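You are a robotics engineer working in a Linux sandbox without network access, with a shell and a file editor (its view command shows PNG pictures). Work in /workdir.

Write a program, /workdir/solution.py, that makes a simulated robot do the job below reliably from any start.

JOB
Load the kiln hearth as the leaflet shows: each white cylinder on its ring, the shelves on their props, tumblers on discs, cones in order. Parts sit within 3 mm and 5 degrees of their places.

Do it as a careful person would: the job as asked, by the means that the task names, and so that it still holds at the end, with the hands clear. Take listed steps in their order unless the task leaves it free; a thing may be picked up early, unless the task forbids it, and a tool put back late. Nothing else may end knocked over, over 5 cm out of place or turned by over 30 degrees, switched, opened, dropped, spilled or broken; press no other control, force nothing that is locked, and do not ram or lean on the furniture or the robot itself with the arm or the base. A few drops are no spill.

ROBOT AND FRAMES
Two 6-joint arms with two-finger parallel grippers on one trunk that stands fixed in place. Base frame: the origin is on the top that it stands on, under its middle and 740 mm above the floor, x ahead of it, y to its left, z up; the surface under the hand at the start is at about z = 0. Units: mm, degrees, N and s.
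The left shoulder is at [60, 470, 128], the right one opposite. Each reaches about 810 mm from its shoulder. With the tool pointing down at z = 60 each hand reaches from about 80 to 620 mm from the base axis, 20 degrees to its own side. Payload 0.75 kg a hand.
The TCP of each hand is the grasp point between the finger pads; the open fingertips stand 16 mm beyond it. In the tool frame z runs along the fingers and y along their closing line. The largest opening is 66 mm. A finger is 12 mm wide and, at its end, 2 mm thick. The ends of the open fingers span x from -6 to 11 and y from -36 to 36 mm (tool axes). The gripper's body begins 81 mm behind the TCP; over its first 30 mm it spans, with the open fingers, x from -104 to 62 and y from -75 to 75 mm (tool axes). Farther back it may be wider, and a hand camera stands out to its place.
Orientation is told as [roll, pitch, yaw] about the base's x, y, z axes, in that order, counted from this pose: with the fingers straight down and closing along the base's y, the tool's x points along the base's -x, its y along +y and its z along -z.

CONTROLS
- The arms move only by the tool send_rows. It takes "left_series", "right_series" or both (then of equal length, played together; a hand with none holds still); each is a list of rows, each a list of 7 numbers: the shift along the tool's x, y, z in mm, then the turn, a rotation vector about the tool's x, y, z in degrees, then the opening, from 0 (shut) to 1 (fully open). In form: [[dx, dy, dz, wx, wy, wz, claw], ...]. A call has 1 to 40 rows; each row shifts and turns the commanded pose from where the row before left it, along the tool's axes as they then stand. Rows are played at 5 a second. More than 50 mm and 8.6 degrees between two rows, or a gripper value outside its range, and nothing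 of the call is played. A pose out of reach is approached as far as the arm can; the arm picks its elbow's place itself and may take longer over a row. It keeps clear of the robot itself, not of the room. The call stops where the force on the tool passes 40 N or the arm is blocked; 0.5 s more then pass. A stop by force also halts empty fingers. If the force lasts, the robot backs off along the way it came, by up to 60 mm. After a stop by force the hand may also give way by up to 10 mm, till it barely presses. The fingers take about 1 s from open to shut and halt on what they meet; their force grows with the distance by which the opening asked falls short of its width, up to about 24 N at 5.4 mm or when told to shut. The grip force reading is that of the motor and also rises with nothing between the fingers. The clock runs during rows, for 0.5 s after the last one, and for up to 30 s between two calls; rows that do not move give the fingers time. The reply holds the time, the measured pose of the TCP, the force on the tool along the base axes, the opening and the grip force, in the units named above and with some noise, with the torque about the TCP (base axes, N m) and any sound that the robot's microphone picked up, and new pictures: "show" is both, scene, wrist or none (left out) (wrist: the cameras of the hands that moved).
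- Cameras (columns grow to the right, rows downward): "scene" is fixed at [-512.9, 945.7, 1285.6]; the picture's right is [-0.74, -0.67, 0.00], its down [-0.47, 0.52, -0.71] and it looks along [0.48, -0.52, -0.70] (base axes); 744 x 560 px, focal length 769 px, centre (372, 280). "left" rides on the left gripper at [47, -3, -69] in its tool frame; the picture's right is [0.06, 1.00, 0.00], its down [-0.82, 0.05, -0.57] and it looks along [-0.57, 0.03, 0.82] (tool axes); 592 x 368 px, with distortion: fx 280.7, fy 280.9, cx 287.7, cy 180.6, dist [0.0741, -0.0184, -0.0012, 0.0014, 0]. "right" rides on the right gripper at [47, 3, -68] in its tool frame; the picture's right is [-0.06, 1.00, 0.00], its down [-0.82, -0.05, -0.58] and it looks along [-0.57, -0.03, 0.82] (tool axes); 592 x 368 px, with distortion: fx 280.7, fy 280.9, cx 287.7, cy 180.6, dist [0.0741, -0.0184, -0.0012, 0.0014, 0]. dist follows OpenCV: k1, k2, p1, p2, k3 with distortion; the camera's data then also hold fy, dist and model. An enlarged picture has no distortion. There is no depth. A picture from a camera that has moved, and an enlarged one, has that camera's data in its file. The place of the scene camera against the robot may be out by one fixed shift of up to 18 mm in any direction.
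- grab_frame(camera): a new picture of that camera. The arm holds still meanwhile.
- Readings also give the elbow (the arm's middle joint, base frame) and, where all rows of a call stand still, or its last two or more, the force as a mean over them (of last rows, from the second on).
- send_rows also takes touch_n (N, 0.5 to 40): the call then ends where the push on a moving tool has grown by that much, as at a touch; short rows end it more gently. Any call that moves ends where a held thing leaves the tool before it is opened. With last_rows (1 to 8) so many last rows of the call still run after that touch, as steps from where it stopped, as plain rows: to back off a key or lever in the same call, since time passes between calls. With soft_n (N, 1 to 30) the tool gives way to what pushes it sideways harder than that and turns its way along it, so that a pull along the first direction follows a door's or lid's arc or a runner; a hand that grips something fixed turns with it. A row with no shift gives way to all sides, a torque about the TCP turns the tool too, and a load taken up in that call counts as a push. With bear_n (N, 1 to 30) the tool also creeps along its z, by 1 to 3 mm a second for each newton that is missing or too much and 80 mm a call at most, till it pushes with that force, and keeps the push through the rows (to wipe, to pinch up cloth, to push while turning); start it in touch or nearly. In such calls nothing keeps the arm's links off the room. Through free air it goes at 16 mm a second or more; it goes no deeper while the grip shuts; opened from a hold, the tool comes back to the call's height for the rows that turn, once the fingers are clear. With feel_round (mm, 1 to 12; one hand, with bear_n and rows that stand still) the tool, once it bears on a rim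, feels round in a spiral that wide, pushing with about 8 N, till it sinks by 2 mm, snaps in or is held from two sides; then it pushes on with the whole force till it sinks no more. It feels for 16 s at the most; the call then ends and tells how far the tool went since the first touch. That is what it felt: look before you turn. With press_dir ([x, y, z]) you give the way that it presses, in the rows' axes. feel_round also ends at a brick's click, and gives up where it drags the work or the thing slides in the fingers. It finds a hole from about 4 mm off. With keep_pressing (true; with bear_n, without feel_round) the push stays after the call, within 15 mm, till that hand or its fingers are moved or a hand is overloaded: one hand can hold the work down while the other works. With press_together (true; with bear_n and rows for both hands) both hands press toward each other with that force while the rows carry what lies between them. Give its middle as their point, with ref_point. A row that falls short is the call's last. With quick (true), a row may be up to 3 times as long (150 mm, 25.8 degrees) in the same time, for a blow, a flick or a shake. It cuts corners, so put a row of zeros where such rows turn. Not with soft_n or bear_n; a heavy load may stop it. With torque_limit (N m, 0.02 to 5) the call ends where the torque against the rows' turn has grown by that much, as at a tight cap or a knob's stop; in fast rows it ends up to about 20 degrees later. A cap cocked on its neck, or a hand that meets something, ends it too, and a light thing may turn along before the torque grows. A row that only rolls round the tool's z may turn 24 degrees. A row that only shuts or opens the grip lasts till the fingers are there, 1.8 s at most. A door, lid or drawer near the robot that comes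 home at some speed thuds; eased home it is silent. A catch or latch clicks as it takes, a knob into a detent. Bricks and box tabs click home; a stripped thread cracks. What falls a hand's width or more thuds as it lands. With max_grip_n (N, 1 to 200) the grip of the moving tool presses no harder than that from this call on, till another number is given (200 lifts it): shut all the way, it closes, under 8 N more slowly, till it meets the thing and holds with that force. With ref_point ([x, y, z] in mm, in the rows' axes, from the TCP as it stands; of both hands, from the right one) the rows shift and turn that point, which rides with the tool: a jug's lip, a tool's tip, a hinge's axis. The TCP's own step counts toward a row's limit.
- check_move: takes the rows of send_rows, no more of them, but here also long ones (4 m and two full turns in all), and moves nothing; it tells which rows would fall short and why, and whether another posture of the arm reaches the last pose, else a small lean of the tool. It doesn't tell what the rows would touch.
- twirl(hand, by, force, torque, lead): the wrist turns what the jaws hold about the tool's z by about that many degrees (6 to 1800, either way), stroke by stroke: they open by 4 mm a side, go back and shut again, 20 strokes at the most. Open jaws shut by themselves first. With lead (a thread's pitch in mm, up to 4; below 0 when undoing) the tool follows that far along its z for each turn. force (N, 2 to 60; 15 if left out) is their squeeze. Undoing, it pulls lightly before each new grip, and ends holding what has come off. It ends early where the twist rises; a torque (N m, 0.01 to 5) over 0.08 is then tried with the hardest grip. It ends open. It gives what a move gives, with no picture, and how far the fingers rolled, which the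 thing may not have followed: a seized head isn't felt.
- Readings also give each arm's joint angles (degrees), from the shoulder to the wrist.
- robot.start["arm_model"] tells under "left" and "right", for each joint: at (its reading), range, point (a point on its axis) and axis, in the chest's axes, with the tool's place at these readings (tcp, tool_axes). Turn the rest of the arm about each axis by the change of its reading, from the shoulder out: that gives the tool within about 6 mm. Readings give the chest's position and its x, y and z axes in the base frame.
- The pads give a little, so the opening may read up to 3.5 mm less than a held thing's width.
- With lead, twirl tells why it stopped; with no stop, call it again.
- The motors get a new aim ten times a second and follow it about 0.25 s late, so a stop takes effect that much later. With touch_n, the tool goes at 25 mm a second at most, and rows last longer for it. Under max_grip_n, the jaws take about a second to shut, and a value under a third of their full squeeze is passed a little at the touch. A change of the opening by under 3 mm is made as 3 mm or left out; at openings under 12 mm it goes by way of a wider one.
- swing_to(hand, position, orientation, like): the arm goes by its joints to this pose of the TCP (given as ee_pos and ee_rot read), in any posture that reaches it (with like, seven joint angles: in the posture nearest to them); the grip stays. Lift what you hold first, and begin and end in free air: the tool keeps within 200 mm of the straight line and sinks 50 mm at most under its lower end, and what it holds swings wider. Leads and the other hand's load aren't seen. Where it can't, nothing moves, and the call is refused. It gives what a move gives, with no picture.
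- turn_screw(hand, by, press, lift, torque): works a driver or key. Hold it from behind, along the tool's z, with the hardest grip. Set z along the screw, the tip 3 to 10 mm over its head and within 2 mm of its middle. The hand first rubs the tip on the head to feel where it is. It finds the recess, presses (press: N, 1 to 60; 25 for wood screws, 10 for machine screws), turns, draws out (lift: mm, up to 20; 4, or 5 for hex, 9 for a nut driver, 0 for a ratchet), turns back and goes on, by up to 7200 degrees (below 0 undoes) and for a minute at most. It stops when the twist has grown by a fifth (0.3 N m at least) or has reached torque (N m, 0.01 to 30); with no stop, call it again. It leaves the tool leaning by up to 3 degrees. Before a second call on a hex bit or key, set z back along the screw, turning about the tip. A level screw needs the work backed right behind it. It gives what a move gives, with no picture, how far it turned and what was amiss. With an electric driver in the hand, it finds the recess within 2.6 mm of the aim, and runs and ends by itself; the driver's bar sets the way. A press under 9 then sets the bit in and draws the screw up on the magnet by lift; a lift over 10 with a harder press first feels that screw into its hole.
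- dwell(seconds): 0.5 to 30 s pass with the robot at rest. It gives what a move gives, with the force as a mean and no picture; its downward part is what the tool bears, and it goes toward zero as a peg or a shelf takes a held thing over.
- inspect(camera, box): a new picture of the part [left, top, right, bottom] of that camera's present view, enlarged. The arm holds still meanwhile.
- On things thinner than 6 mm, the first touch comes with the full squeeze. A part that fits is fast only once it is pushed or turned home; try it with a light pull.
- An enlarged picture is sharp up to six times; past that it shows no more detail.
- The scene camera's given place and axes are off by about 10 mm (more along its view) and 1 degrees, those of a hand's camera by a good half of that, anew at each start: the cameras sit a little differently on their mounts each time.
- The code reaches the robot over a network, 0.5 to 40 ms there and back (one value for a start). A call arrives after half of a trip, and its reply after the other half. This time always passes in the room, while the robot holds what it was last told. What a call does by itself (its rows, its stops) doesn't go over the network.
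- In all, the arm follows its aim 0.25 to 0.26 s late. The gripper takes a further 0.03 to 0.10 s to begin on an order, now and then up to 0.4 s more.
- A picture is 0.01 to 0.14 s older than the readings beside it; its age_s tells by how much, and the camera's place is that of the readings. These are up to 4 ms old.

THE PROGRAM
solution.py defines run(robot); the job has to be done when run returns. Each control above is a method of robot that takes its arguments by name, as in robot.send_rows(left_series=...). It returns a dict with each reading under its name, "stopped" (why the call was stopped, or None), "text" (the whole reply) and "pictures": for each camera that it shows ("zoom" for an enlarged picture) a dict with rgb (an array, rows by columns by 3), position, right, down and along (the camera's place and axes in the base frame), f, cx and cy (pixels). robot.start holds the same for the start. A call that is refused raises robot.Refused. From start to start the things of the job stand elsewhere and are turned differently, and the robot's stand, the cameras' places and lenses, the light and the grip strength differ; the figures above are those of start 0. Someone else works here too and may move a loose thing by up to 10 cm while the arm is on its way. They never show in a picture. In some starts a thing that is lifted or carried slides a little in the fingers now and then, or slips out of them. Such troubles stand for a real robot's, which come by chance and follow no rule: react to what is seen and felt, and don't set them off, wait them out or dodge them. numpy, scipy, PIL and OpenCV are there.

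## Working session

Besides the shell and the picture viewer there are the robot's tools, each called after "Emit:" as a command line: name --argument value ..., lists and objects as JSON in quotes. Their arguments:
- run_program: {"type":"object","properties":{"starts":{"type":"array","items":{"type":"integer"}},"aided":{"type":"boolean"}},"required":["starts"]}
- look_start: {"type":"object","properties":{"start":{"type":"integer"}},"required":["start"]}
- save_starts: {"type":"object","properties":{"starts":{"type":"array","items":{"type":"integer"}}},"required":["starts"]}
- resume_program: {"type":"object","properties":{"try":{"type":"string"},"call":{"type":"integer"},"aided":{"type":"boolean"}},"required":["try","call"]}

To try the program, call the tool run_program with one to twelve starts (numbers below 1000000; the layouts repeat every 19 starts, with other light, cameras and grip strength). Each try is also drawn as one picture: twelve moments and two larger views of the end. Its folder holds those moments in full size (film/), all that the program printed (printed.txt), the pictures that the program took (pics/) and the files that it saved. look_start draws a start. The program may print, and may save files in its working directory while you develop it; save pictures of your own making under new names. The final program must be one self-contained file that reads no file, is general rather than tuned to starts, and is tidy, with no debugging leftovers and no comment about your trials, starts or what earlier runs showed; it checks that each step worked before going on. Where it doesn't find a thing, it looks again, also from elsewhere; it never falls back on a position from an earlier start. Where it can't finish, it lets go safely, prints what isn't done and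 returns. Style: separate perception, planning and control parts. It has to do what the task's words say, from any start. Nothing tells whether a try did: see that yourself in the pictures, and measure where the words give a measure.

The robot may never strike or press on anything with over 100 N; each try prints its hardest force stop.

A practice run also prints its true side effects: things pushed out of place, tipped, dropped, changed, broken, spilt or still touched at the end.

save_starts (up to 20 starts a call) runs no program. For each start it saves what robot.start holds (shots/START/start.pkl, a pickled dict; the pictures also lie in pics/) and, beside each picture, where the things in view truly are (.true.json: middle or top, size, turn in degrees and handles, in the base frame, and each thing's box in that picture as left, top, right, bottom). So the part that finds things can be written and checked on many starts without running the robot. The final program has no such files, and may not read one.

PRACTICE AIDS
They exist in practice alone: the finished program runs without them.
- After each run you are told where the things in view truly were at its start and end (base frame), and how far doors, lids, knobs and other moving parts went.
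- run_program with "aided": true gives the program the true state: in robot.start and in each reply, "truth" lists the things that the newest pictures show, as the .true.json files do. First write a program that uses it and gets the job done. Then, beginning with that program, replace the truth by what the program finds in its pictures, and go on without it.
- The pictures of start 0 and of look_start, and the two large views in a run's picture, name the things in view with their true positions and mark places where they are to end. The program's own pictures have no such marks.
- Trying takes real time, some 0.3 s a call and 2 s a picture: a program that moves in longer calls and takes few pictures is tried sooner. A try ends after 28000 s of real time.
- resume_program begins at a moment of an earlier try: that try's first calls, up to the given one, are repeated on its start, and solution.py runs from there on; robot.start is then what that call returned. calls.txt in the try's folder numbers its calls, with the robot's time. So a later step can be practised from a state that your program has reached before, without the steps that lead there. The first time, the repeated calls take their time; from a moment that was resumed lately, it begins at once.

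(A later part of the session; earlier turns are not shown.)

```bash
cd /workdir; cat src/c_vision.py src/d2_finder.py
```

```text
# ======================================================================================================
# Perception: pictures and the fitting of models to their edges
# ======================================================================================================

FAINT_EDGE = 0.022     # change of colour per pixel, as a share of the brightness, at which an edge begins to count
TENSOR_UNIT = np.float32(2e-6)
EDGE_ERROR = 0.9       # pixels; generous, since the errors of neighbouring samples are alike


def camera_pose(picture):
    left, _, right = np.linalg.svd(np.column_stack([picture["right"], picture["down"], picture["along"]]))
    return make_pose(left @ right, picture["position"])


def sample(image, pixels):
    """The image's values at rows of pixels."""
    return cv2.remap(image, pixels.astype(np.float32), None, cv2.INTER_LINEAR, borderMode=cv2.BORDER_CONSTANT)


class View:
    """An undistorted picture with its camera's pose and the robot's own bodies that may block it."""

    def __init__(self, picture, pose, blockers=(), neutral=(0.0, 0.0)):
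        self.rgb = np.asarray(picture["rgb"], np.uint8)
        self.focal = float(picture["f"])
        self.centre = np.array([picture["cx"], picture["cy"]]) - 0.5
        self.size = np.array(self.rgb.shape[1::-1])
        self.pose = pose
        self.blockers = list(blockers)
        self.neutral = np.array(neutral)
        colour = cv2.GaussianBlur(self.rgb.astype(np.float32), (0, 0), 0.8)
        self.grey = cv2.cvtColor(colour, cv2.COLOR_RGB2GRAY).astype(np.uint8)
        level = 8 * (cv2.blur(self.grey.astype(np.float32), (7, 7)) + 40)[..., None]
        dx, dy = (cv2.Sobel(colour, cv2.CV_32F, *order) / level for order in ((1, 0), (0, 1)))
        tensor = cv2.GaussianBlur(np.dstack([dot(dx, dx), dot(dx, dy), dot(dy, dy)]), (0, 0), 0.8)
        largest = np.maximum(np.maximum(tensor[..., :1], tensor[..., 2:]) / TENSOR_UNIT / 32000, 1)
        self.tensor = np.round(tensor / TENSOR_UNIT / largest).astype(np.int16)
        self.blanked = np.zeros_like(self.grey)
        self.charts = {}

    @property
    def eye(self):
        return self.pose[:3, 3]

    def move(self, pose):
        """Correct a hand camera's pose; the fingers go along."""
        shift, self.pose = pose @ inverse(self.pose), pose
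        self.blockers = [Body(body.shape, shift @ body.pose) for body in self.blockers]

    @cached_property
    def clear(self):
        """A coarse map of the picture: 1 where the robot does not block it."""
        columns, rows = (np.linspace(0, size, size // 6, endpoint=False) + 3 for size in self.size)
        pixels = np.stack(np.meshgrid(columns, rows), -1)
        ground = self.on_level(pixels.reshape(-1, 2), 0.0)
        blocked = np.any([body.hides(ground, self.eye, 1.5) for body in self.blockers] + [ground[:, 0] > 1e4], axis=0)
        return (~blocked).reshape(pixels.shape[:2]).astype(np.float32)

    def project(self, points):
        """Pixels and depths of points."""
        local = (points - self.eye) @ self.pose[:3, :3]
        return self.focal * local[..., :2] / np.maximum(local[..., 2:], 1.0) + self.centre, local[..., 2]

    def rays(self, pixels):
        flat = (np.asarray(pixels, float) - self.centre) / self.focal
        return np.concatenate([flat, np.ones_like(flat[..., :1])], -1) @ self.pose[:3, :3].T

    def on_level(self, pixels, z):
        rays = self.rays(pixels)
        return self.eye + rays * ((z - self.eye[2]) / np.minimum(rays[..., 2:], -1e-3))

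    def contains(self, points, border=3):
        pixels, depth = self.project(points)
        return (depth > 20) & np.all((pixels > border) & (pixels < self.size - 1 - border), axis=-1)

    def open_to(self, points, others):
        """Like sees, but quick and rough for many points near the table."""
        seen = self.contains(points)
        cells = (self.project(points[seen])[0] / self.size * self.clear.shape[::-1]).astype(int)
        seen[seen] = self.clear[cells[:, 1], cells[:, 0]] > 0
        for body in others:
            seen[seen] = ~body.hides(points[seen], self.eye, 0.0)
        return seen

    def sees(self, points, others=(), margin=1.0):
        seen = self.contains(points)
        for body in [*self.blockers, *others]:
            if seen.any():
                seen[seen] = ~body.hides(points[seen] + 2.5 * margin * unit(self.eye - points[seen]), self.eye, margin)
        return seen

    def tints(self, points):
        """The colours at points in the picture, whatever their brightness and the camera's cast; NaN in glare."""
        columns, rows = np.round(self.project(points)[0]).astype(int).T
        rgb = sum(self.rgb[rows + i, columns + j].astype(np.float32) for i in (-1, 1) for j in (-1, 1))
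        logs = np.log(rgb / 4 + 8)
        return np.where(rgb[:, 1:2] > 4 * 232, np.nan, logs[:, [0, 2]] - logs[:, [1]] - self.neutral)

    def edge_normals(self, points, tangents):
        """Pixels of edge points, the edges' normals in the picture, and the pixels moved per mm of shift."""
        pixels, depth = self.project(points)
        step = unit(self.project(points + 0.1 * tangents)[0] - pixels)
        normals = step[..., ::-1] * [1, -1]
        inward = -dot(normals, pixels - self.centre)[..., None] / self.focal
        gain = np.concatenate([normals, inward], -1) * (self.focal / np.maximum(depth, 1.0))[..., None]
        return pixels, normals, gain @ self.pose[:3, :3].T

    def edge_strength(self, pixels, normals):
        """How strongly the colour changes along the normals (and not across them) at rows of pixels."""
        nx, ny = normals[:, :1], normals[:, 1:]
        xx, xy, yy = np.moveaxis(sample(self.tensor, pixels) * TENSOR_UNIT, -1, 0)
        across = nx * nx * xx + 2 * nx * ny * xy + ny * ny * yy
        return np.sqrt(np.maximum(4 * across - 3 * (xx + yy), 0))


@dataclass
class Edges:
    """Edge samples in the base frame."""
    points: np.ndarray
    tangents: np.ndarray
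    bright: np.ndarray
    splits: np.ndarray
    weights: np.ndarray


def visible_edges(view, bodies, others=(), shift=np.eye(4)):
    """The edge samples of the bodies, moved by the shift, that the view shows; those seen end on count less."""
    moved = [Body(body.shape, shift @ body.pose) for body in bodies]
    found = []
    for body in moved:
        eye = transform(inverse(body.pose), view.eye)
        points, *directions, weights = body.shape.edges_seen_from(eye)
        weights = weights * np.minimum(1.6 * np.linalg.norm(cross(directions[0], unit(eye - points)), axis=1), 1)
        keep = (weights > 0) & view.contains(transform(body.pose, points))
        if len(body.shape.solids) > 1 and keep.any():
            lifted = points[keep] + 0.5 * unit(eye - points[keep])
            keep[keep] = ~np.any([solid.blocks(lifted, eye, -0.8) for solid in body.shape.solids], axis=0)
        if keep.any():
            keep[keep] = view.sees(transform(body.pose, points[keep]), [*others, *(b for b in moved if b is not body)])
        found.append([transform(body.pose, points[keep]), *(d[keep] @ body.pose[:3, :3].T for d in directions),
                      weights[keep]])
    return Edges(*(np.concatenate(column) for column in zip(*found)))


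def blank_edges(views, bodies, others, width):
    """Blank the edges of known bodies in some views, lest they be taken for those of another part."""
    for view, body in itertools.product(views, bodies):
        edges = visible_edges(view, [body], [other for other in [*bodies, *others] if other is not body])
        if len(edges.points):
            ends = edges.points[:, None] + edges.tangents[:, None] * [[-0.55], [0.55]] * body.shape.spacing
            pixels, depth = view.project(ends)
            stroke = int(max(4.0, (width + edges.splits.any()) * view.focal / depth.mean()))
            cv2.polylines(view.blanked, list(np.round(8 * pixels).astype(np.int32)), False, 1, stroke, shift=3)
            view.charts.clear()


def match_edges(view, edges, shift, reach):
    """For each sample: the pixels to the likeliest edge within the reach (mm), how sure that is, and its weight."""
    points, rotation = transform(shift, edges.points), shift[:3, :3]
    pixels, normals, gain = view.edge_normals(points, edges.tangents @ rotation.T)
    spread = np.clip(0.5 * reach * np.linalg.norm(gain, axis=1), 1.0, 30.0)[:, None]
    span = int(2 * spread.max()) + 2
    offsets = np.arange(-span, span + 1.0)
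    rows = pixels[:, None] + offsets[:, None] * normals[:, None]
    splits = dot(gain, edges.splits @ rotation.T)[:, None]
    if splits.any():
        pair = sum(view.edge_strength(rows + side * (splits * normals)[:, None], normals) for side in (1, -1))
        strength = pair / (1 + np.exp(-0.5 * splits ** 2))
    else:
        strength = view.edge_strength(rows, normals)
    brighter = np.sign(dot(gain, edges.bright @ rotation.T))[:, None]
    before, middle, after = strength[:, :-2], strength[:, 1:-1], strength[:, 2:]
    peaks = (middle > before) & (middle >= after) & (np.abs(offsets[1:-1]) < 2 * spread + 1)
    grey = sample(view.grey, rows).astype(float)
    free = sample(view.blanked, rows) == 0
    peaks &= (brighter * (grey[:, 2:] - grey[:, :-2]) >= 0) & free[:, 1:-1]
    rating = peaks * middle ** 0.7 * np.exp(-0.5 * (offsets[1:-1] / spread) ** 2)
    best = np.arange(len(points)), rating.argmax(1)
    curve = np.minimum(before[best] - 2 * middle[best] + after[best], -1e-9)
    distance = offsets[1:-1][best[1]] + np.clip(0.5 * (before[best] - after[best]) / curve, -0.5, 0.5)
    sure = peaks[best] * middle[best] ** 2 / (middle[best] ** 2 + FAINT_EDGE ** 2)
    return points, gain, distance, sure, spread[:, 0], edges.weights * free[:, span]


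@dataclass
class Fit:
    """The motion that brings models onto the pictures, and how well the pictures bear it out."""
    shift: np.ndarray
    pivot: np.ndarray
    information: np.ndarray
    evidence: float   # the weight of the edge samples that were found in the pictures
    expected: float   # the weight of those that should show

    @property
    def support(self):
        return self.evidence / max(self.expected, 1e-6)

    @property
    def merit(self):
        """The evidence for the models, less that against them."""
        return self.evidence - 0.35 * self.expected


def register(views, bodies, pivot, spread, reach, others=(), start=np.eye(4), play=0.2):
    """Find the rigid motion of the bodies that best lays their edges on those in the views.

    The spread says how far the motion may be expected to go: six standard deviations or their covariance.
    The play says by how many mm the views and the models may disagree.
    """
    spread = np.asarray(spread, float)
    prior = np.diag(spread ** -2.0) if spread.ndim == 1 else np.linalg.inv(spread)
    twist = twist_between(np.eye(4), start, pivot)
    reaches = [reach * 0.6 ** i for i in range(12) if reach * 0.6 ** i > 3 * play] + [3 * play, 2.5 * play]
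    for stage, reach in enumerate(reaches):
        shift = motion(twist, pivot)
        if stage in (0, len(reaches) // 2):
            seen = [(view, visible_edges(view, bodies, others, shift)) for view in views]
            seen, seen_at = [(view, edges) for view, edges in seen if len(edges.points)], inverse(shift)
        if not seen:
            return Fit(start, pivot, np.zeros((6, 6)), 0.0, 0.0)
        matches = [match_edges(view, edges, shift @ seen_at, reach) for view, edges in seen]
        points, gain, distance, sure, width, weights = (np.concatenate(column) for column in zip(*matches))
        jacobian = np.hstack([gain, np.radians(cross(points - pivot - twist[:3], gain))])
        noise = np.maximum(EDGE_ERROR, play * np.linalg.norm(gain, axis=1))
        step = np.zeros(6)
        for narrowing in (1.5, 0.8, 0.6, 0.5):
            miss = (distance - jacobian @ step) / np.maximum(narrowing * width, 0.7)
            trust = weights * sure / (1 + miss ** 2) ** 2 / noise ** 2
            information = jacobian.T @ (jacobian * trust[:, None])
            step = np.linalg.solve(information + prior, jacobian.T @ (trust * distance) - prior @ twist)
        twist = np.concatenate([twist[:3] + step[:3], turn_vector(turn(step[3:]) @ turn(twist[3:]))])
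    agree = weights * sure * np.exp(-0.5 * ((distance - jacobian @ step) / (1.2 * noise)) ** 2)
    return Fit(motion(twist, pivot), pivot, information, agree.sum(), weights.sum())


DIRECTIONS = 12


def edge_chart(view, cell):
    """Per edge direction and cell of pixels: how far the picture speaks for (+) or against (-) an edge there."""
    if "powers" not in view.charts:
        angles = np.arange(DIRECTIONS) * np.pi / DIRECTIONS
        mixes = np.column_stack([8 * np.cos(angles) ** 2 - 7, 8 * np.sin(2 * angles), 8 * np.sin(angles) ** 2 - 7])
        view.charts["powers"] = [cv2.transform(view.tensor, mix[None]) * (view.blanked == 0) for mix in mixes]
    if cell not in view.charts:
        layers = []
        for power in view.charts["powers"]:
            power = cv2.dilate(power, np.ones((cell, cell), np.uint8), anchor=(0, 0))[::cell, ::cell]
            power = np.maximum(power, 0) * TENSOR_UNIT
            layer = power / (power + FAINT_EDGE ** 2)
            layer = np.maximum(layer, 0.6 * cv2.dilate(layer, np.ones((3, 3), np.uint8)))
            layers.append(layer - 0.6 * cv2.blur(layer, (11, 11)) - 0.2)
        chart = np.array(layers)
        chart *= 100 * cv2.resize(view.clear, chart.shape[:0:-1], interpolation=cv2.INTER_AREA)
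        view.charts[cell] = np.pad(np.round(chart).astype(np.int8), ((0, 0), (1, 1), (1, 1)))
    return view.charts[cell]


def rate_poses(view, shape, poses, offsets, step, lifts=0.0):
    """The evidence in one view for the shape at each pose (rows) moved by each offset (columns).

    Each of these may also be raised by a lift of its own; those whose lift is NaN are left out.
    """
    rotations, positions = poses[:, :3, :3], poses[:, :3, 3]
    ratings, depth = np.zeros((len(poses), len(offsets)), np.float32), view.project(positions.mean(0))[1]
    if depth < 40:
        return ratings
    cell = int(np.clip(round(step * view.focal / depth), 2, 24))
    chart = edge_chart(view, cell)
    eyes = np.einsum("kji,kj->ki", rotations, view.eye - positions)
    points, tangents, _, _, weights = shape.edges_seen_from(eyes)
    strongest = np.argsort(-weights, axis=1, kind="stable")[:, :int((weights > 0).sum(1).max())]
    weights = np.take_along_axis(weights, strongest, 1).astype(np.float32)
    points = np.take_along_axis(points, strongest[..., None], 1) @ rotations.transpose(0, 2, 1) + positions[:, None]
    normals = view.edge_normals(points, tangents[strongest] @ rotations.transpose(0, 2, 1))[1]
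    layers = np.round(np.arctan2(normals[..., 1], normals[..., 0]) / np.pi * DIRECTIONS).astype(np.int32) % DIRECTIONS
    local, moves, up = ((v @ view.pose[:3, :3]).astype(np.float32) for v in (points - view.eye, offsets, Z))
    origin = ((view.centre + 0.5) / cell + 1).astype(np.float32)
< truncated lines 281-416 >
def busy(views, places):
    """Which places have unexplained edges near them in most views, unlike the bare table."""
    votes, seen = np.zeros(len(places)), np.zeros(len(places))
    for view in views:
        inside = np.flatnonzero(view.contains(places))
        if len(inside):
            pixels, depth = view.project(places[inside])
            edged = ((view.tensor[::2, ::2, 0] + view.tensor[::2, ::2, 2] * 1.0) * TENSOR_UNIT > FAINT_EDGE ** 2)
            free = cv2.distanceTransform(~edged | view.blanked[::2, ::2], cv2.DIST_L2, 3)
            columns, rows = (pixels / 2).astype(int).T
            votes[inside] += 2 * free[rows, columns] * depth / view.focal < 30
            seen[inside] += 1
    return votes > 0.6 * seen


def shows_colour(views, sights, kind, points):
    """At which points a kind's colour shows in a good share of the views that have a sight of them."""
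    votes, seen = np.zeros(len(points)), np.zeros(len(points))
    for view, sight in zip(views, sights):
        inside = np.flatnonzero(sight & view.contains(points))
        votes[inside] += likeness(view.tints(points[inside]), kind) > 0.2
        seen[inside] += 1
    return votes > 0.3 * seen


def rest_scans(views, kind, down, places, sights):
    """Scans for a kind lying with one direction down, at those places where its colour shows."""
    rest = kind.resting(down, 0, 0, 0, 0)
    extent = np.ptp(transform(rest, kind.shape.corners), axis=0)
    step = 2 * GRID if np.sort(extent)[1] > 40 else GRID
    stride = min(20, np.degrees(3 * step / extent[:2].max()))
    poses = np.array([kind.resting(down, 0, 0, 0, yaw) for yaw in kind.yaws(down, stride)])
    keep = np.all(np.round(places[:, :2] / GRID) % round(step / GRID) == 0, axis=1)
    places, sights = places[keep], sights[:, keep]
    if kind is SHELF and down is kind.rests[0]:
        racked = places[:, 2] == BOARD_TOP
        places, sights = places[racked] + Z * (SLAT_TOP - BOARD_TOP), sights[:, racked]
    likely = shows_colour(views, sights, kind, places + rest[:3, 3])
    places, sights, thin = places[likely], sights[:, likely], kind.shape.thinned(100)
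    scans = []
    for patch in patches(places, 100):
        if kind is SHELF:
            near = showing(views, Body(thin, shifted(rest, places[patch].mean(0))))
            scans.append(Scan(thin, poses, places[patch], step, near))
            continue
        shares = sights[:, patch].mean(1)
        chosen = [index for index in np.argsort(-shares) if shares[index] > 0.15]
        chosen = chosen[:np.searchsorted(np.cumsum(shares[chosen]), 4.5) + 1]
        scans.append(Scan(thin, poses, places[patch], step, [views[index] for index in chosen],
                          sights[chosen][:, patch].sum(0)))
    return scans


def resting_heights(kind, ground, places):
    """How high a part's centre of mass lies over places (columns) in its tumbles (rows); NaN where it would topple."""
    slack, heights = 0.3 * kind.grain, np.zeros((len(kind.tumbles), len(places)), np.float32)
    narrow, wide = ground.widened(-slack), ground.widened(1.5 * slack)
    origins = ground.indices(places)[:, None] - ground.indices(300 * X)
    for row, points in zip(heights, kind.undersides):
        cells = origins + ground.indices(points + 300 * X)
        row[:] = (narrow.take(cells, mode="clip") - points[:, 2]).max(1)
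        touching = row[:, None] + points[:, 2] - wide.take(cells, mode="clip") < 0.7 * kind.grain
        row[~(touching @ (points[:, :2] @ polygon(1, 8).T > -slack)).all(1)] = np.nan
    return heights


def tumbled_poses(views, kind, grid, others):
    """For places of a grid, the best rated pose in which a kind can rest anyhow on other bodies; the best first."""
    ground, step, levels = HeightMap(others), GRID * round(0.65 * kind.grain / GRID), np.arange(4, 220, 8)
    grid = grid[np.all(np.round(grid[:, :2]) % step == 0, axis=1)]
    grid = grid[busy(views, grid + np.outer(ground.height(grid) + 10, Z))]
    above = levels - ground.height(grid)[:, None]
    likely = (above > -4) & (above < kind.shape.bounds[1])
    points = (grid[:, None] + np.outer(levels, Z))[likely]
    likely[likely] = shows_colour(views, (view.open_to(points, ()) for view in views), kind, points)
    grid, likely, thin = grid[likely.any(1)], likely[likely.any(1)], kind.shape.thinned(60)
    poses, best = np.zeros((len(grid), 4, 4)), np.zeros(len(grid))
    for patch in patches(grid, 170):
        heights, middle = resting_heights(kind, ground, grid[patch]), grid[patch].mean(0)
        heights[~likely[patch, np.nan_to_num(heights // 8).astype(int).clip(0, len(levels) - 1)]] = np.nan
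        ratings = np.zeros_like(heights)
        for view in showing(views, Body(thin, make_pose(position=middle + 30 * Z)), most=10):
            ratings += rate_poses(view, thin, shifted(kind.tumbles, middle), grid[patch] - middle, step, heights)
            view.charts.pop("powers", None)
        rows, best[patch] = ratings.argmax(0), ratings.max(0)
        poses[patch] = shifted(kind.tumbles[rows], grid[patch] + np.outer(heights[rows, np.arange(len(rows))], Z))
    return poses[np.argsort(-best)[:(best > 0).sum()]]


@dataclass
class Candidate:
    part: Part
    fit: Fit
    likeness: float   # of the colour within its outline
    blending: float   # the same round about it: high among the folds of a cloth of its colour

    @property
    def colour(self):
        return self.likeness - self.blending

    @property
    def credible(self):
        return self.fit.support > 0.45 and self.colour > 0.35 and self.fit.evidence > 25

    @property
    def plain(self):
        return self.credible and self.fit.support > 0.66


def examine(views, thing, others, reach=6.0, play=0.6):
    """Fit a part to the views: as it would lie on a level, or leaning if that fits clearly better."""
    views = showing(views, thing, others)

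    def fit_from(start, sink, lean):
        return register(views, [thing], thing.position, (8, 8, sink, lean, lean, 12), reach, others, start, play)

    fit = fit_from(np.eye(4), 1.5, 0.8)
    if fit.support > 0.17 and (thing.kind is not SHELF or abs(thing.pose[2, 2]) < 0.9999):
        leaning = fit_from(fit.shift, 5, 10)
        if leaning.merit > fit.merit + 0.05 * fit.evidence:
            level = motion(twist_between(np.eye(4), leaning.shift, thing.position) * [1, 1, 0, 0, 0, 1], thing.position)
            fit = max(fit, fit_from(level, 1.5, 0.8), key=lambda f: f.merit)
            fit = leaning if leaning.merit > fit.merit + 0.05 * fit.evidence else fit
    found = part(thing.kind, fit.shift @ thing.pose)
    return Candidate(found, fit, *colour_match(views, found, others))


def examine_with_twins(views, thing, others):
    first = examine(views, thing, others)
    rivals = [examine(views, twin, others, reach) for twin in twins(first.part, others) for reach in (3.0, 6.0)
              if first.fit.support > 0.35]
    return max([first, *rivals], key=lambda candidate: candidate.fit.merit)


def overlap(a, b, depth=4.0):
    """Whether two bodies reach into each other, or a part has sunk into a fixture."""
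    if not isinstance(b, Part):
        return b.distance(a.position[None])[0] < -2 or b.distance(a.corners).min() < -8
    if np.linalg.norm(a.position - b.position) > a.shape.bounds[1] + b.shape.bounds[1] + 20:
        return False
    if {a.kind, b.kind} - {*CONES} == {PLAQUE} and abs(a.position[2] - b.position[2]) > 22:   # a cone in its socket
        return False
    inner = [np.vstack([transform(body.pose, s.centre + (s.surface - s.centre) * share)
                        for s in body.shape.solids for share in (1.0, 0.5, 0.0)]) for body in (a, b)]
    thin = min(np.ptp(s.corners, axis=0).min() for body in (a, b) for s in body.shape.solids)
    return min(a.distance(inner[1]).min(), b.distance(inner[0]).min()) < -min(depth, 0.4 * thin)


def blends_in(views, thing, others):
    within, round_about = colour_match(showing(views, thing, others), thing, others)
    return round_about > max(0.2, 0.45 * within)


def ranked_candidates(views, kind, scans, count, others):
    """Examine a kind's best rated poses till so many are plainly there or the tries are used up."""
    candidates = []
    for pose in best_poses(scans, 100, 12):
        plain = [candidate.part for candidate in candidates if candidate.plain]
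        if len(plain) >= count or len(candidates) >= 2 * count + 3:
            break
        guess, known = part(kind, pose), [*others, *plain]
        if not any(overlap(guess, body, 9.0) for body in plain) and not blends_in(views, guess, known):
            candidates.append(examine_with_twins(views, guess, known))
    return candidates


def tumbled_candidates(views, kind, grid, count, others):
    """Fit a kind roughly from many different ways of leaning or lying on other bodies, and examine the best."""
    def distinct(bodies, most):
        chosen = []
        for body in bodies:
            gaps = (np.linalg.norm(body.corners[:, None] - other.corners, axis=2).min(1).max() for other in chosen)
            if len(chosen) < most and all(gap > 1.5 * kind.grain for gap in gaps):
                chosen.append(body)
        return chosen

    def best_fitted(poses, most):
        for guess in distinct([Body(thin, pose) for pose in poses], 80):
            fit = register(showing(views, guess), [guess], guess.position, (8, 8, 8, 10, 10, 12), 0.8 * kind.grain,
                           others, play=0.8)
            merits[part(kind, fit.shift @ guess.pose)] = fit.merit
        return distinct(sorted(merits, key=merits.get, reverse=True), most)

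    merits, thin, extent = {}, kind.shape.thinned(80), np.ptp(kind.shape.corners, axis=0)
    steps = np.arange(1.55 * kind.grain, 0.5 * extent.max(), 1.55 * kind.grain)
    lengthwise = np.eye(3)[extent.argmax()]   # long edges fit nearly as well anywhere along themselves
    slides = [make_pose(position=step * lengthwise) for step in (*steps, *-steps)]
    leaders = best_fitted(tumbled_poses(views, kind, grid, others)[:1500], count + 4)
    leaders = best_fitted([guess.pose @ slide for guess in leaders for slide in slides], count + 4)
    return [examine_with_twins(views, guess, others) for guess in leaders]


def best_explanation(views, candidates, missing, others):
    """The credible candidates that explain the most without reaching into each other."""
    chosen = []
    for candidate in sorted(candidates, key=lambda c: -c.fit.merit * c.colour):
        kind, known = candidate.part.kind, [*others, *(c.part for c in chosen)]
        if candidate.fit.support > 0.3 and sum(c.part.kind is kind for c in chosen) < missing[kind]:
            if not any(overlap(candidate.part, body) for body in [GROUND, *known]):
                if not candidate.plain:
                    candidate = examine(views, candidate.part, known, 3.0)
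                if candidate.credible:
                    chosen.append(candidate)
    return chosen


def find_parts(views, missing, hints, grid, supports, others):
    """Look for the missing parts (a count for each kind) among the other bodies: as hinted, and over a grid of places.

    What is plainly seen in its usual way of lying is accepted first, which narrows the search for the rest.
    """
    def at_rest(kinds, rank):
        free = np.all([c.part.distance(places + 4 * Z) > 3 for c in found] + [places[:, 2] >= 0], axis=0)
        scans = {kind: rest_scans(views, kind, down, places[free], sights[:, free])
                 for kind in kinds for down in (kind.rests + kind.leans)[rank:rank + 1]}
        run_scans(views, sum(scans.values(), []))
        return [c for kind in scans for c in ranked_candidates(views, kind, scans[kind], lacking[kind], known)]

    def tumbled(kinds):
        return [c for kind in kinds for c in tumbled_candidates(views, kind, grid, lacking[kind], known)]

    blank_edges(views, others, (), 2.5)
    places = resting_places(grid, supports)
    places = places[np.min([body.distance(places + 4 * Z) for body in others if body not in supports], axis=0) > 0]
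    places = places[busy(views, places + 10 * Z)]
    tall = [body for body in others if body.shape is LEAFLET]
    sights = np.array([view.open_to(places + 20 * Z, tall) for view in views])
    found, doubtful, lacking, known = [], [examine(views, hint, others) for hint in hints], dict(missing), list(others)
    ranks = max(len(kind.rests + kind.leans) for kind in missing)
    for rank, group in itertools.product(range(ranks + 1), SEARCH_ORDER):
        kinds = [kind for kind in group if lacking.get(kind)]
        if kinds:
            fresh = at_rest(kinds, rank) if rank < ranks else tumbled(kinds)
            chosen = best_explanation(views, doubtful + fresh, lacking, known)
            doubtful = [candidate for candidate in chosen if not candidate.plain]
            for candidate in chosen:
                if candidate.plain:
                    blank_edges(views, [candidate.part], known, 2.5)
                    found.append(candidate)
                    known.append(candidate.part)
                    lacking[candidate.part.kind] -= 1
    return found + doubtful


def find_clutter(views, known, table):
    """Bodies for whatever else lies on the table: the space that is coloured, not grey, in every view of it."""
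    step, levels = 10.0, (12, 28, 44, 60, 76)
    grid = level_grid(*WORKTOP, step)
    grid = grid[table.distance(grid - 20 * Z) < -9]
    points = np.vstack([grid + Z * level for level in levels])
    points = points[np.min([body.distance(points) for body in known], axis=0) > 10]
    votes, seen = np.zeros(len(points)), np.zeros(len(points))
    for view in views:
        explained = np.zeros(view.size[::-1], np.uint8)
        for corners in (transform(body.pose, solid.corners) for body in known for solid in body.shape.solids):
            pixels, depth = view.project(corners)
            if depth.min() > 10:
                cv2.fillConvexPoly(explained, cv2.convexHull(pixels.astype(np.int32)), 1)
        explained = cv2.dilate(explained, np.ones((9, 9), np.uint8))
        inside = np.flatnonzero(view.open_to(points, ()))
        pixels = view.project(points[inside])[0]
        on_table = table.distance(view.on_level(pixels, -20)) < 0
        coloured = np.linalg.norm(np.nan_to_num(view.tints(points[inside])), axis=1) > 0.3
        counts = ~explained[tuple(pixels.astype(int).T[::-1])].astype(bool) & (on_table | ~coloured)
        votes[inside] += coloured & counts
        seen[inside] += counts
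    points = points[(votes >= 2) & (votes > 0.85 * seen)]
    if len(points) < 2:
        return []
    groups = fcluster(linkage(points), 1.7 * step, "distance")
    cell = block((-step, -step, -16), (step, step, 12)).corners
    heaps = [points[groups == group] for group in np.unique(groups)]
    return [Body(solids_shape(Solid((heap[:, None] + cell).reshape(-1, 3))), np.eye(4))
            for heap in heaps if len(heap) >= 12 and heap[:, 2].min() <= levels[1]]
```

```bash
cd /workdir; cat src/d3_tracking.py src/g2_survey.py
```

```text
# ======================================================================================================
# Perception: what is known of the table, and keeping it up to date
# ======================================================================================================

UNSURVEYED = Body(solids_shape(block((-100, -900, 0), (900, 900, 110)), block((500, -350, 0), (900, 350, 330)),
                               block((660, -900, 0), (900, 900, 1200)), block((-600, -900, 0), (900, -582, 1200))),
                  np.eye(4))


def nearest_symmetry(kind, pose, other):
    """Of the poses that look the same as the first, the one that is turned least from the other."""
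    poses = pose @ kind.symmetries
    best = poses[np.einsum("kij,ij->k", poses[:, :3, :3], other[:3, :3]).argmax()]
    return best if kind.turns else best @ flat_pose(0, 0, 0, yaw_of(inverse(best) @ other))


def seated(thing, slight=2.2):
    """A resting part's pose, rid of the slight tilt and the slight gap to a level that only measuring gave it."""
    pose, axis = thing.pose, thing.pose[:3, 2] * np.sign(thing.pose[2, 2])
    if angle_between(axis, Z) < (6.0 if thing.kind is SHELF else slight):
        pose = motion(np.append(np.zeros(3), unit(cross(axis, Z)) * angle_between(axis, Z)), thing.position) @ pose
    gap = min(LEVELS[thing.kind] - transform(pose, thing.shape.corners)[:, 2].min(), key=abs)
    return shifted(pose, gap * Z) if abs(gap) < 4.6 else pose


def misplacement(thing, target):
    """How far a part is from a pose: in mm and in degrees."""
    twist = twist_between(nearest_symmetry(thing.kind, target, thing.pose), thing.pose)
    return np.linalg.norm(twist[:3]), np.linalg.norm(twist[3:])


class World:
    """The fixtures, the parts whose places are known, and which of those are loaded."""

    def __init__(self):
        self.hearth = self.table = None
        self.boards, self.fixtures, self.clutter = [], [UNSURVEYED], []
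        self.parts, self.loaded, self.forgotten = [], {}, []
        self.trimmings = Counter()

    def bodies(self, *without):
        things = [*STAND, *self.fixtures, *self.clutter, *self.boards, self.hearth, *self.parts]
        return [body for body in things if body is not None and body not in without]

    @property
    def load(self):
        """The hearth, and the loaded parts whose bases are loaded too."""
        return [self.hearth, *(thing for slot, thing in self.loaded.items() if self.loaded.keys() >= {*slot.bases})]

    @property
    def footing(self):
        """The hearth, and the loaded parts that stand right on it."""
        return [self.hearth, *(thing for slot, thing in self.loaded.items() if not slot.bases)]

    @property
    def loose(self):
        return [thing for thing in self.parts if thing not in self.loaded.values()]

    @property
    def unsure(self):
        return [thing for thing in self.loose if not thing.sure]

    @property
    def strays(self):
        """The loose parts that have fallen on the hearth's plate, where a growing load would shut them in."""
        return [thing for thing in self.loose
                if Body(FIREBOX, self.hearth.pose).distance(thing.position[None])[0] < 0
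                and min(self.error(slot, thing) for slot in PLAN if slot.kind is thing.kind) > 5]

    @property
    def supports(self):
        return [*self.boards, *(body for body in self.load if body.shape in (HEARTH, SHELF.shape))]

    @property
    def missing(self):
        counts = {kind: count - sum(thing.kind is kind for thing in self.parts) for kind, count in COUNTS.items()}
        return {kind: count for kind, count in counts.items() if count}

    @property
    def hints(self):
        """The missing parts, as they were last seen."""
        return [thing for thing in self.forgotten[-8:] if thing.kind in self.missing]

    def on_table(self, points):
        """Which points lie over the table, well within its edges."""
        return np.all(np.abs(transform(inverse(self.table.pose), points)[..., :2]) < TABLE_SIZE / 2 - 25, axis=-1)

    def riders(self, thing):
        """The loaded parts that stay in a part while it is set right."""
        return [other for other in self.loaded.values() if thing.kind is PLAQUE and other.kind in CONES]

    def places(self, slot):
        """A slot's pose on the hearth, and on the part that it rests on as that truly lies; a socket has only that."""
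        on_hearth = self.hearth.pose @ slot.pose
        if len(slot.bases) != 1 or slot.bases[0] not in self.loaded:
            return on_hearth, on_hearth
        base = slot.bases[0]
        on_base = nearest_symmetry(base.kind, self.loaded[base].pose, on_hearth) @ inverse(base.pose) @ slot.pose
        return on_base if slot.depth else on_hearth, on_base

    def target(self, slot):
        return blend(*self.places(slot), 0.5)

    def error(self, slot, thing):
        """The largest share of the tolerance by which a part, or a socket in it, is off a place of the slot."""
        errors = [misplacement(thing, place) / TOLERANCE for place in self.places(slot)]
        if slot.kind in CONES and angle_between(thing.pose[:3, 2], Z) < 0.1:
            return np.max(errors) / 2.5   # upright on its socket's floor, it has less play than the cameras can tell
        if slot.kind is PLAQUE:
            sockets = np.outer(SOCKETS, Y)
            offsets = transform(thing.pose, sockets) - transform(self.hearth.pose @ slot.pose, sockets)
            errors += [[(np.linalg.norm(offsets, axis=1).max() + SOCKET_PLAY) / TOLERANCE[0], 0]]
        return np.max(errors)

    def trim_clutter(self, kind):
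        """Take in the generous outlines of clutter near the loose parts of a kind; returns whether there was any."""
        near = [body for body in self.clutter if self.trimmings[body] < 3
                and any(body.distance(thing.corners).min() < 90 for thing in self.loose if thing.kind is kind)]
        for body in near:
            solid = body.shape.solids[0]
            shares = np.maximum(1 - 10 / np.ptp(solid.corners, axis=0), 0.3)
            body.shape = solids_shape(Solid(solid.centre + shares * (solid.corners - solid.centre)))
        self.trimmings.update(near)
        return bool(near)

    def add(self, thing):
        """Note a part, which may have been taken for clutter so far."""
        self.parts.append(thing)
        self.clutter = [body for body in self.clutter if thing.distance(body.shape.solids[0].centre[None])[0] > 10]

    def count_loaded(self, slot, thing):
        self.loaded[slot] = thing
        if slot.kind in CONES:
            thing.pose = nearest_symmetry(thing.kind, self.target(slot), thing.pose)

    def unload(self, thing):
        self.loaded = {slot: other for slot, other in self.loaded.items() if other is not thing}

    def forget(self, thing):
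        self.unload(thing)
        self.parts.remove(thing)
        self.forgotten.append(thing)


def tool_spread(tool, spread):
    """The covariance of a twist whose standard deviations are given along a tool's axes."""
    axes = np.kron(np.eye(2), tool[:3, :3])
    return axes @ np.diag(np.square(spread)) @ axes.T


def fit_held(views, thing, tool, first_grip, others):
    """Fit a part in the fingers: as it lay before, unless it has clearly slid, swung or rolled between them."""
    pivot = transform(tool, PADS)

    def fit_from(twist, spread, reach):
        start = motion(twist, pivot)
        fit = register(views, [Body(thing.shape, start @ thing.pose)], pivot, tool_spread(tool, spread), reach, others)
        fit.shift = fit.shift @ start
        return fit

    def slide_of(fit):
        return np.linalg.norm(transform(fit.shift, pivot) - pivot)

    loose, slides = (3, 0.7, 3, 1.5, 6, 3), [np.zeros(3), 8 * Z, 16 * Z, 8 * X, -8 * X]
    steady = fit_from(np.zeros(6), (0.03,) * 6, 0.0)
    fits = [fit_from(np.zeros(6), loose, reach) for reach in (1.5, 4.0)]
    fits.append(fit_from(twist_between(np.eye(4), tool @ inverse(thing.pose @ first_grip), pivot), loose, 1.5))
    if thing.kind in CONES:
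        fits += [fit_from(np.append(np.zeros(3), roll * thing.pose[:3, 2]), (2, 2, 2, 6, 6, 6), 3.0)
                 for roll in (0, 30, -30)]
    for swings in ((0,), (12, -12), (25, -25), (45, -45), (70, -70)):
        if max(fit.support for fit in [steady, *fits]) < 0.55:
            fits += [fit_from(np.append(tool[:3, :3] @ slide, tool[:3, 1] * swing), loose, 6.0)
                     for slide in slides for swing in swings]
    moved = max(fits, key=lambda fit: fit.evidence * fit.support ** 2 / (100 + slide_of(fit)))
    clearly = (moved.merit > steady.merit + 3 + 0.12 * steady.expected + 0.3 * slide_of(moved)
               and moved.support > steady.support + 0.08)
    log(f"   held steady {steady.support:.2f}/{steady.evidence:.0f} moved {moved.support:.2f}/{moved.evidence:.0f}", twist_between(np.eye(4), inverse(tool) @ moved.shift @ tool, 9 * Z), "TAKEN" if clearly else "")  # dev
    return moved if clearly else steady


def fit_from_afar(views, thing, pivot, spread, others):
    """Refine a held part's pose. The hand's camera sees no end of a shelf, so that may be well off lengthwise."""
    best = register(views, [thing], pivot, spread, 2.5, others, play=0.3)
    for slide in (4, -4, 8, -8) if thing.kind is SHELF else ():
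        start = make_pose(position=slide * thing.pose[:3, 1])
        fit = register(views, [Body(thing.shape, start @ thing.pose)], pivot, spread, 2.5, others, play=0.3)
        fit.shift = fit.shift @ start
        if fit.merit > best.merit + 2 + abs(slide) and fit.support > best.support + 0.1:
            best = fit
    return best


def doubt(fit, spread):
    """The covariance that a fit leaves of a prior one, with a floor for the errors of the models."""
    return np.linalg.inv(fit.information + np.linalg.inv(spread)) + np.diag(np.repeat([0.25, 0.1], 3) ** 2)


def line_up(views, bodies, pivot, spread, reach, others):
    """Correct the pose of a camera by its views of bodies whose places are known."""
    fit = register(views, bodies, pivot, spread, reach, others)
    if fit.support < 0.45:
        fit.shift, fit.information = np.eye(4), np.zeros((6, 6))
    for view in views:
        view.move(inverse(fit.shift) @ view.pose)
    return fit


def fit_resting(views, thing, others, reach):
    """Fit a part at rest: as it is thought to lie, unless it fits as well upright, or clearly better otherwise."""
    def fit_from(pose, reach, sink, lean):
        spread = (5, 5, sink, lean, lean, 8)
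        fit = register(views, [Body(thing.shape, pose)], thing.position, spread, reach, others, play=0.25)
        fit.shift = fit.shift @ pose @ inverse(thing.pose)
        return fit

    tilt = angle_between(thing.pose[:3, 2] * np.sign(thing.pose[2, 2]), Z)
    lean = 0.15 if tilt < 0.5 else 1.0
    best = fit_from(thing.pose, 1.5, 1.0, lean)
    trials = [(thing.pose, 4.0, 1.0, lean, 0.02), (thing.pose, reach, 1.0, lean, 0.05),
              (thing.pose, reach, 3.0, 6.0, 0.14)]
    if 0.5 < tilt < 15:
        trials.append((seated(thing, 15), reach, 1.0, 0.15, -0.02))
    trials += [(twin.pose, 3.0, 1.0, 1.0, 0.05) for twin in twins(thing, others)]
    for *start, margin in trials:
        fit = fit_from(*start)
        if fit.merit > best.merit + margin * best.expected:
            best = fit
    return best


def still_there(views, thing, others):
    """Whether the views leave it likely that a part is at its place; the first view, if clear, refines the place."""
    fits = [register([view], [thing], thing.position, (4, 4, 1.5, 1, 1, 4), 7.0, others, play=0.5) for view in views]
    log(f"     near {thing.kind.name}", *[f"{f.support:.2f}/{f.expected:.0f} {twist_between(thing.pose, f.shift @ thing.pose)[:3]}" for f in fits])  # dev
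    if fits[0].support > 0.66 and fits[0].evidence > 50:
        thing.pose = seated(part(thing.kind, fits[0].shift @ thing.pose))
    telling = [fit for fit in fits if fit.expected > 30]
    return not telling or max(fit.support for fit in telling) > 0.35


def measure_loaded(views, world, slot):
    """Measure a loaded part anew, if the views show enough of it; returns its error, infinite if it is gone."""
    thing = world.loaded[slot]
    others = world.bodies(thing)
    views, pose = showing(views, thing, others), thing.pose
    fit = fit_resting(views, thing, others, 6.0)
    if fit.support < 0.7:
        placed = part(thing.kind, nearest_symmetry(thing.kind, world.target(slot), pose))
        second = fit_resting(views, placed, others, 6.0)
        if second.merit > fit.merit + 0.03 * fit.expected:
            fit, pose = second, placed.pose
    log(f"  check {slot.name} {world.error(slot, part(thing.kind, seated(part(thing.kind, fit.shift @ pose)))):.2f} sup {fit.support:.2f}/{fit.expected:.0f}")  # dev
    if fit.expected > 65:
        if fit.support < 0.43:
            return np.inf
        thing.pose = seated(part(thing.kind, fit.shift @ pose))
    return world.error(slot, thing)


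# ======================================================================================================
# Control: moving the cameras to calibrate them and to find the things
# ======================================================================================================

SURVEY_ROUNDS = [[(200, 480), (200, 250), (350, 340), (500, 250), (520, 480)],
                 [(330, 600), (90, 330), (130, 100), (370, 60), (350, 350), (620, 330), (620, 600)],
                 [(180, 560), (60, 220), (240, 150), (260, 400), (440, 200), (450, 450), (650, 450)]]


class Surveyor:
    def __init__(self, cell):
        self.cell, self.world = cell, cell.world
        self.random, self.searches = np.random.default_rng(0), 0

    def sight_from_scene(self):
        """Find the hearth with the scene camera; while the arms hide it, they are parked in other ways."""
        cell = self.cell
        for rank in range(len(PARKS)):
            for arm in cell.arms:
                cell.park(arm, rank=rank)
            pose, support = find_hearth(cell.scene.tiles(1)[0])
            hearth = Body(HEARTH, pose)
            sighting = support > 0.3 and sight_hearth(cell.scene.view(hearth.corners, 1.3), hearth)
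            if sighting:
                return flat_pose(*pose[:2, 3], 0, yaw_of(pose)), sighting
        raise Trouble("the hearth was not found")

    def sight_from_arm(self, arm, sightings):
        """Look at the hearth from many postures, and refine the arms' models with each look."""
        cell, hearth, seen = self.cell, self.world.hearth, sightings[arm]
        for count in (10, 6, 6):
            target = hearth.position + Z * HEARTH_TOP
            for posture in calibration_postures(arm.model, target, arm.joints, cell.obstacles(arm), count, self.random):
                with contextlib.suppress(Trouble):
                    cell.go(arm, posture)
                sighting = sight_hearth(cell.cameras[arm].view(hearth.corners, 1.1 if len(seen) > 2 else 1.7), hearth)
                if sighting:
                    sighting.joints = arm.joints
                    seen.append(sighting)
                    models, hearth.pose = calibrate([a.model for a in sightings], list(sightings.values()), hearth.pose)
                    for each, model in zip(sightings, models):
                        each.model = model
            log(arm.hand, "sightings", len(seen), np.array([np.linalg.norm(twist_between(arm.model.camera(s.joints), hearth.pose @ s.camera, hearth.position)[:3]) for s in seen]))  # dev
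            if len(seen) >= 8:
                return cell.park(arm)
        raise Trouble(f"the {arm.hand} hand's camera does not see the hearth")

    def calibrate(self):
        """Calibrate the arms and the cameras on the hearth; anew if the hearth was moved meanwhile."""
        cell = self.cell
        for arm in cell.arms:
            arm.anchor()
        pose, sighting = self.sight_from_scene()
        for _ in range(3):
            self.world.hearth, before = Body(HEARTH, pose), sighting
            sightings = {arm: [] for arm in cell.arms}
            with contextlib.suppress(Trouble):
                for arm in cell.arms:
                    self.sight_from_arm(arm, sightings)
            pose, sighting = self.sight_from_scene()
            moved = twist_between(inverse(before.camera), inverse(sighting.camera))
            log("hearth in scene moved", moved)  # dev
            stayed = np.linalg.norm(moved[:2]) < 2 and np.linalg.norm(moved[3:]) < 1
            if stayed and min(map(len, sightings.values())) >= 8:
                cell.scene.pose = place_scene_camera(cell.scene, sighting, self.world.hearth)
                return
        raise Trouble("the cameras could not be calibrated")

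    def look_from_above(self, arm, target, distance, shuffle, slants=(10, 25, 35)):
        """Views of a spot from a near posture; or, with some shuffle (degrees), from one that is less near."""
        cell = self.cell
        postures = viewpoints(arm.model, target, (distance,), slants)
        ways = travel(arm.joints, postures) + self.random.uniform(0, shuffle, len(postures))
        postures = postures[np.argsort(ways)[:80]]
        postures = postures[arm_clearance(arm.model, postures, WIDEST, cell.obstacles(arm)) >= 40]
        cell.make_way(arm)
        for posture in postures[:20:7]:
            with contextlib.suppress(Trouble):
                arm.asked_opening = WIDEST
                cell.go(arm, posture)
                return cell.cameras[arm].tiles(2)
        return []

    def scene_views(self, centres, half):
        """Views of squares round some centres; of those that a parked arm hides, also with that arm swung aside."""
        cell = self.cell
        squares = [np.vstack([level_grid(centre, half, half, half / 4) + z * Z for z in (0, 70)]) for centre in centres]
        views = [cell.scene.view(square, 1.0) for square in squares]
        for arm in cell.arms:
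            unseen = [square[hidden(arm.model, arm.joints, square, cell.scene.pose[:3, 3])] for square in squares]
            again = [square for square, points in zip(squares, unseen) if len(points) > 0.2 * len(square)]
            if again:
                cell.park(arm, [np.vstack(unseen)])
                views += [cell.scene.view(square, 1.0) for square in again]
                cell.park(arm)
        return views

    def survey_views(self, spots, shuffle):
        """For each camera, views of the whole worktop."""
        cell, views = self.cell, {}
        for arm in cell.arms:
            targets = at_height(np.multiply(spots, [1, arm.side]), 20)
            views[cell.cameras[arm]] = [view for target in targets
                                        for view in self.look_from_above(arm, target, 380, shuffle)]
            cell.park(arm)
        views[cell.scene] = self.scene_views(itertools.product((140, 370, 600), np.arange(-2, 3) * 250), 120)
        return views

    def find_missing(self, views, grid):
        """Add the missing parts that the views show to the world; unsure ones within the grid are looked for anew."""
        world = self.world
        for thing in world.unsure:
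            if np.abs(grid - thing.position)[:, :2].max(1).min() < GRID:
                world.forget(thing)
        known = world.bodies(*world.clutter)
        if len(world.parts) > 5: dump_search('find', views, world, grid=grid[[0, -1]])  # dev
        found = find_parts(views, world.missing, world.hints, grid, world.supports, known) if world.missing else []
        for c in found: log(f"  found {c.part.kind.name} {c.part.position} tilt {angle_between(c.part.pose[:3, 2], Z):.0f} sup {c.fit.support:.2f} col {c.colour:.2f}")  # dev
        for candidate in found:
            world.add(replace(candidate.part, pose=seated(candidate.part), sure=candidate.plain))

    def survey(self):
        """Find the table, the fixtures, the parts and whatever else lies about."""
        world, by_camera = self.world, self.survey_views(SURVEY_ROUNDS[0], 0)
        for camera, views in by_camera.items():
            camera.neutral = balance_colours(views)
        views = sum(by_camera.values(), [])
        offsets = [(BOARDS[1], 280 * Y), (BOARDS[-1], -280 * Y), (LEAFLET, 160 * X), (TABLETOP, -20 * X)]
        wanted = [(shape, world.hearth.position + offset) for shape, offset in offsets]
        found = find_fixtures(views, wanted, world.hearth)
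        log("fixtures", *[f"{b.position[:2]} {yaw_of(b.pose):.1f} {f.support:.2f};" for b, f in found], "hearth", world.hearth.position)  # dev
        *world.boards, leaflet, world.table = [body for body, _ in found]
        world.fixtures = [leaflet]
        self.find_missing(views, level_grid(*WORKTOP, GRID))
        world.clutter = find_clutter(views, world.bodies(), world.table)
        world.fixtures.append(Body(WALLS, world.table.pose))
        self.search_everywhere(bool(world.unsure))

    def search(self, near):
        """Look for the missing parts round a spot, from two sides; and everywhere, if they aren't plainly there."""
        cell, world = self.cell, self.world
        arm = min(cell.arms, key=lambda each: np.linalg.norm(each.tool[:3, 3] - near))
        target = near * [1, 1, 0] + 30 * Z
        views = [view for shuffle in (0, 150) for view in self.look_from_above(arm, target, 340, shuffle)]
        cell.park(arm)
        views += self.scene_views(rectangle(160, 160, *near[:2]), 90)
        others = world.unsure
        self.find_missing(views, level_grid(near[:2], 170, 170, GRID))
        self.search_everywhere(len(world.unsure) > len(others))

    def search_everywhere(self, in_doubt=False):
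        """If in doubt, or while parts are missing, look over the whole worktop again, each time from elsewhere."""
        world, unsure = self.world, self.world.unsure
        for needed in (in_doubt, False):
            if needed or world.missing:
                self.searches += 1
                spots, shuffle = SURVEY_ROUNDS[self.searches % len(SURVEY_ROUNDS)], 60 * (self.searches // 2)
                self.find_missing(sum(self.survey_views(spots, shuffle).values(), []), level_grid(*WORKTOP, GRID))
        for thing in unsure:
            if thing.kind in world.missing and not any(overlap(thing, other) for other in world.parts):
                world.add(thing)

    def views_of_load(self, shuffle):
        """Slanting views from both hands, lined up with the load and then, more truly, with its footing alone."""
        world, views = self.world, []
        middle = np.mean([body.position for body in world.load], axis=0)
        for arm in self.cell.arms:
            own = self.look_from_above(arm, middle, 300, shuffle, (40, 50))
            for bodies, spread, reach in ((world.load, 3.0, 5.0), (world.footing, 1.5, 1.8)):
                line_up(own, bodies, middle, np.repeat([spread, spread / 3], 3), reach, world.bodies(*bodies))
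            views += own
            self.cell.park(arm)
        return views

    def follow_hearth(self):
        """Find the hearth anew; its load has gone along with it."""
        world, cell = self.world, self.cell
        for arm in cell.arms:
            cell.park(arm)
        pose, _ = find_hearth(cell.scene.tiles(1)[0])
        shift = flat_pose(*pose[:2, 3], 0, yaw_of(pose)) @ inverse(world.hearth.pose)
        views, pivot = [cell.scene.view(transform(shift, world.hearth.corners), 1.6)], world.hearth.position
        fits = [register(views, world.load, pivot, (150, 150, 0.1, 0.02, 0.02, 30), reach, start=start)
                for start, reach in ((shift, 4.0), (np.eye(4), 4.0), (np.eye(4), 20.0))]
        shift = max(fits, key=lambda fit: fit.merit).shift
        for body in world.load:
            body.pose = shift @ body.pose

    def review(self, limits):
        """Look the load over. A part that two looks show to be gone or beyond its limit no longer counts as loaded."""
        world, faults = self.world, dict(self.world.loaded)
        for shuffle in (0, 120):
            if faults:
                views = self.views_of_load(shuffle)
                snap("review", views, world.load)  # dev
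                errors = {slot: measure_loaded(views, world, slot) for slot in PLAN if slot in faults}
                faults = {slot: error for slot, error in errors.items() if error > limits[slot]}
        for slot, error in faults.items():
            log("FAULT", slot.name, f"{error:.2f}")  # dev
            (world.unload if error < np.inf else world.forget)(world.loaded[slot])
        if np.inf in faults.values():
            self.search(world.hearth.position)
```

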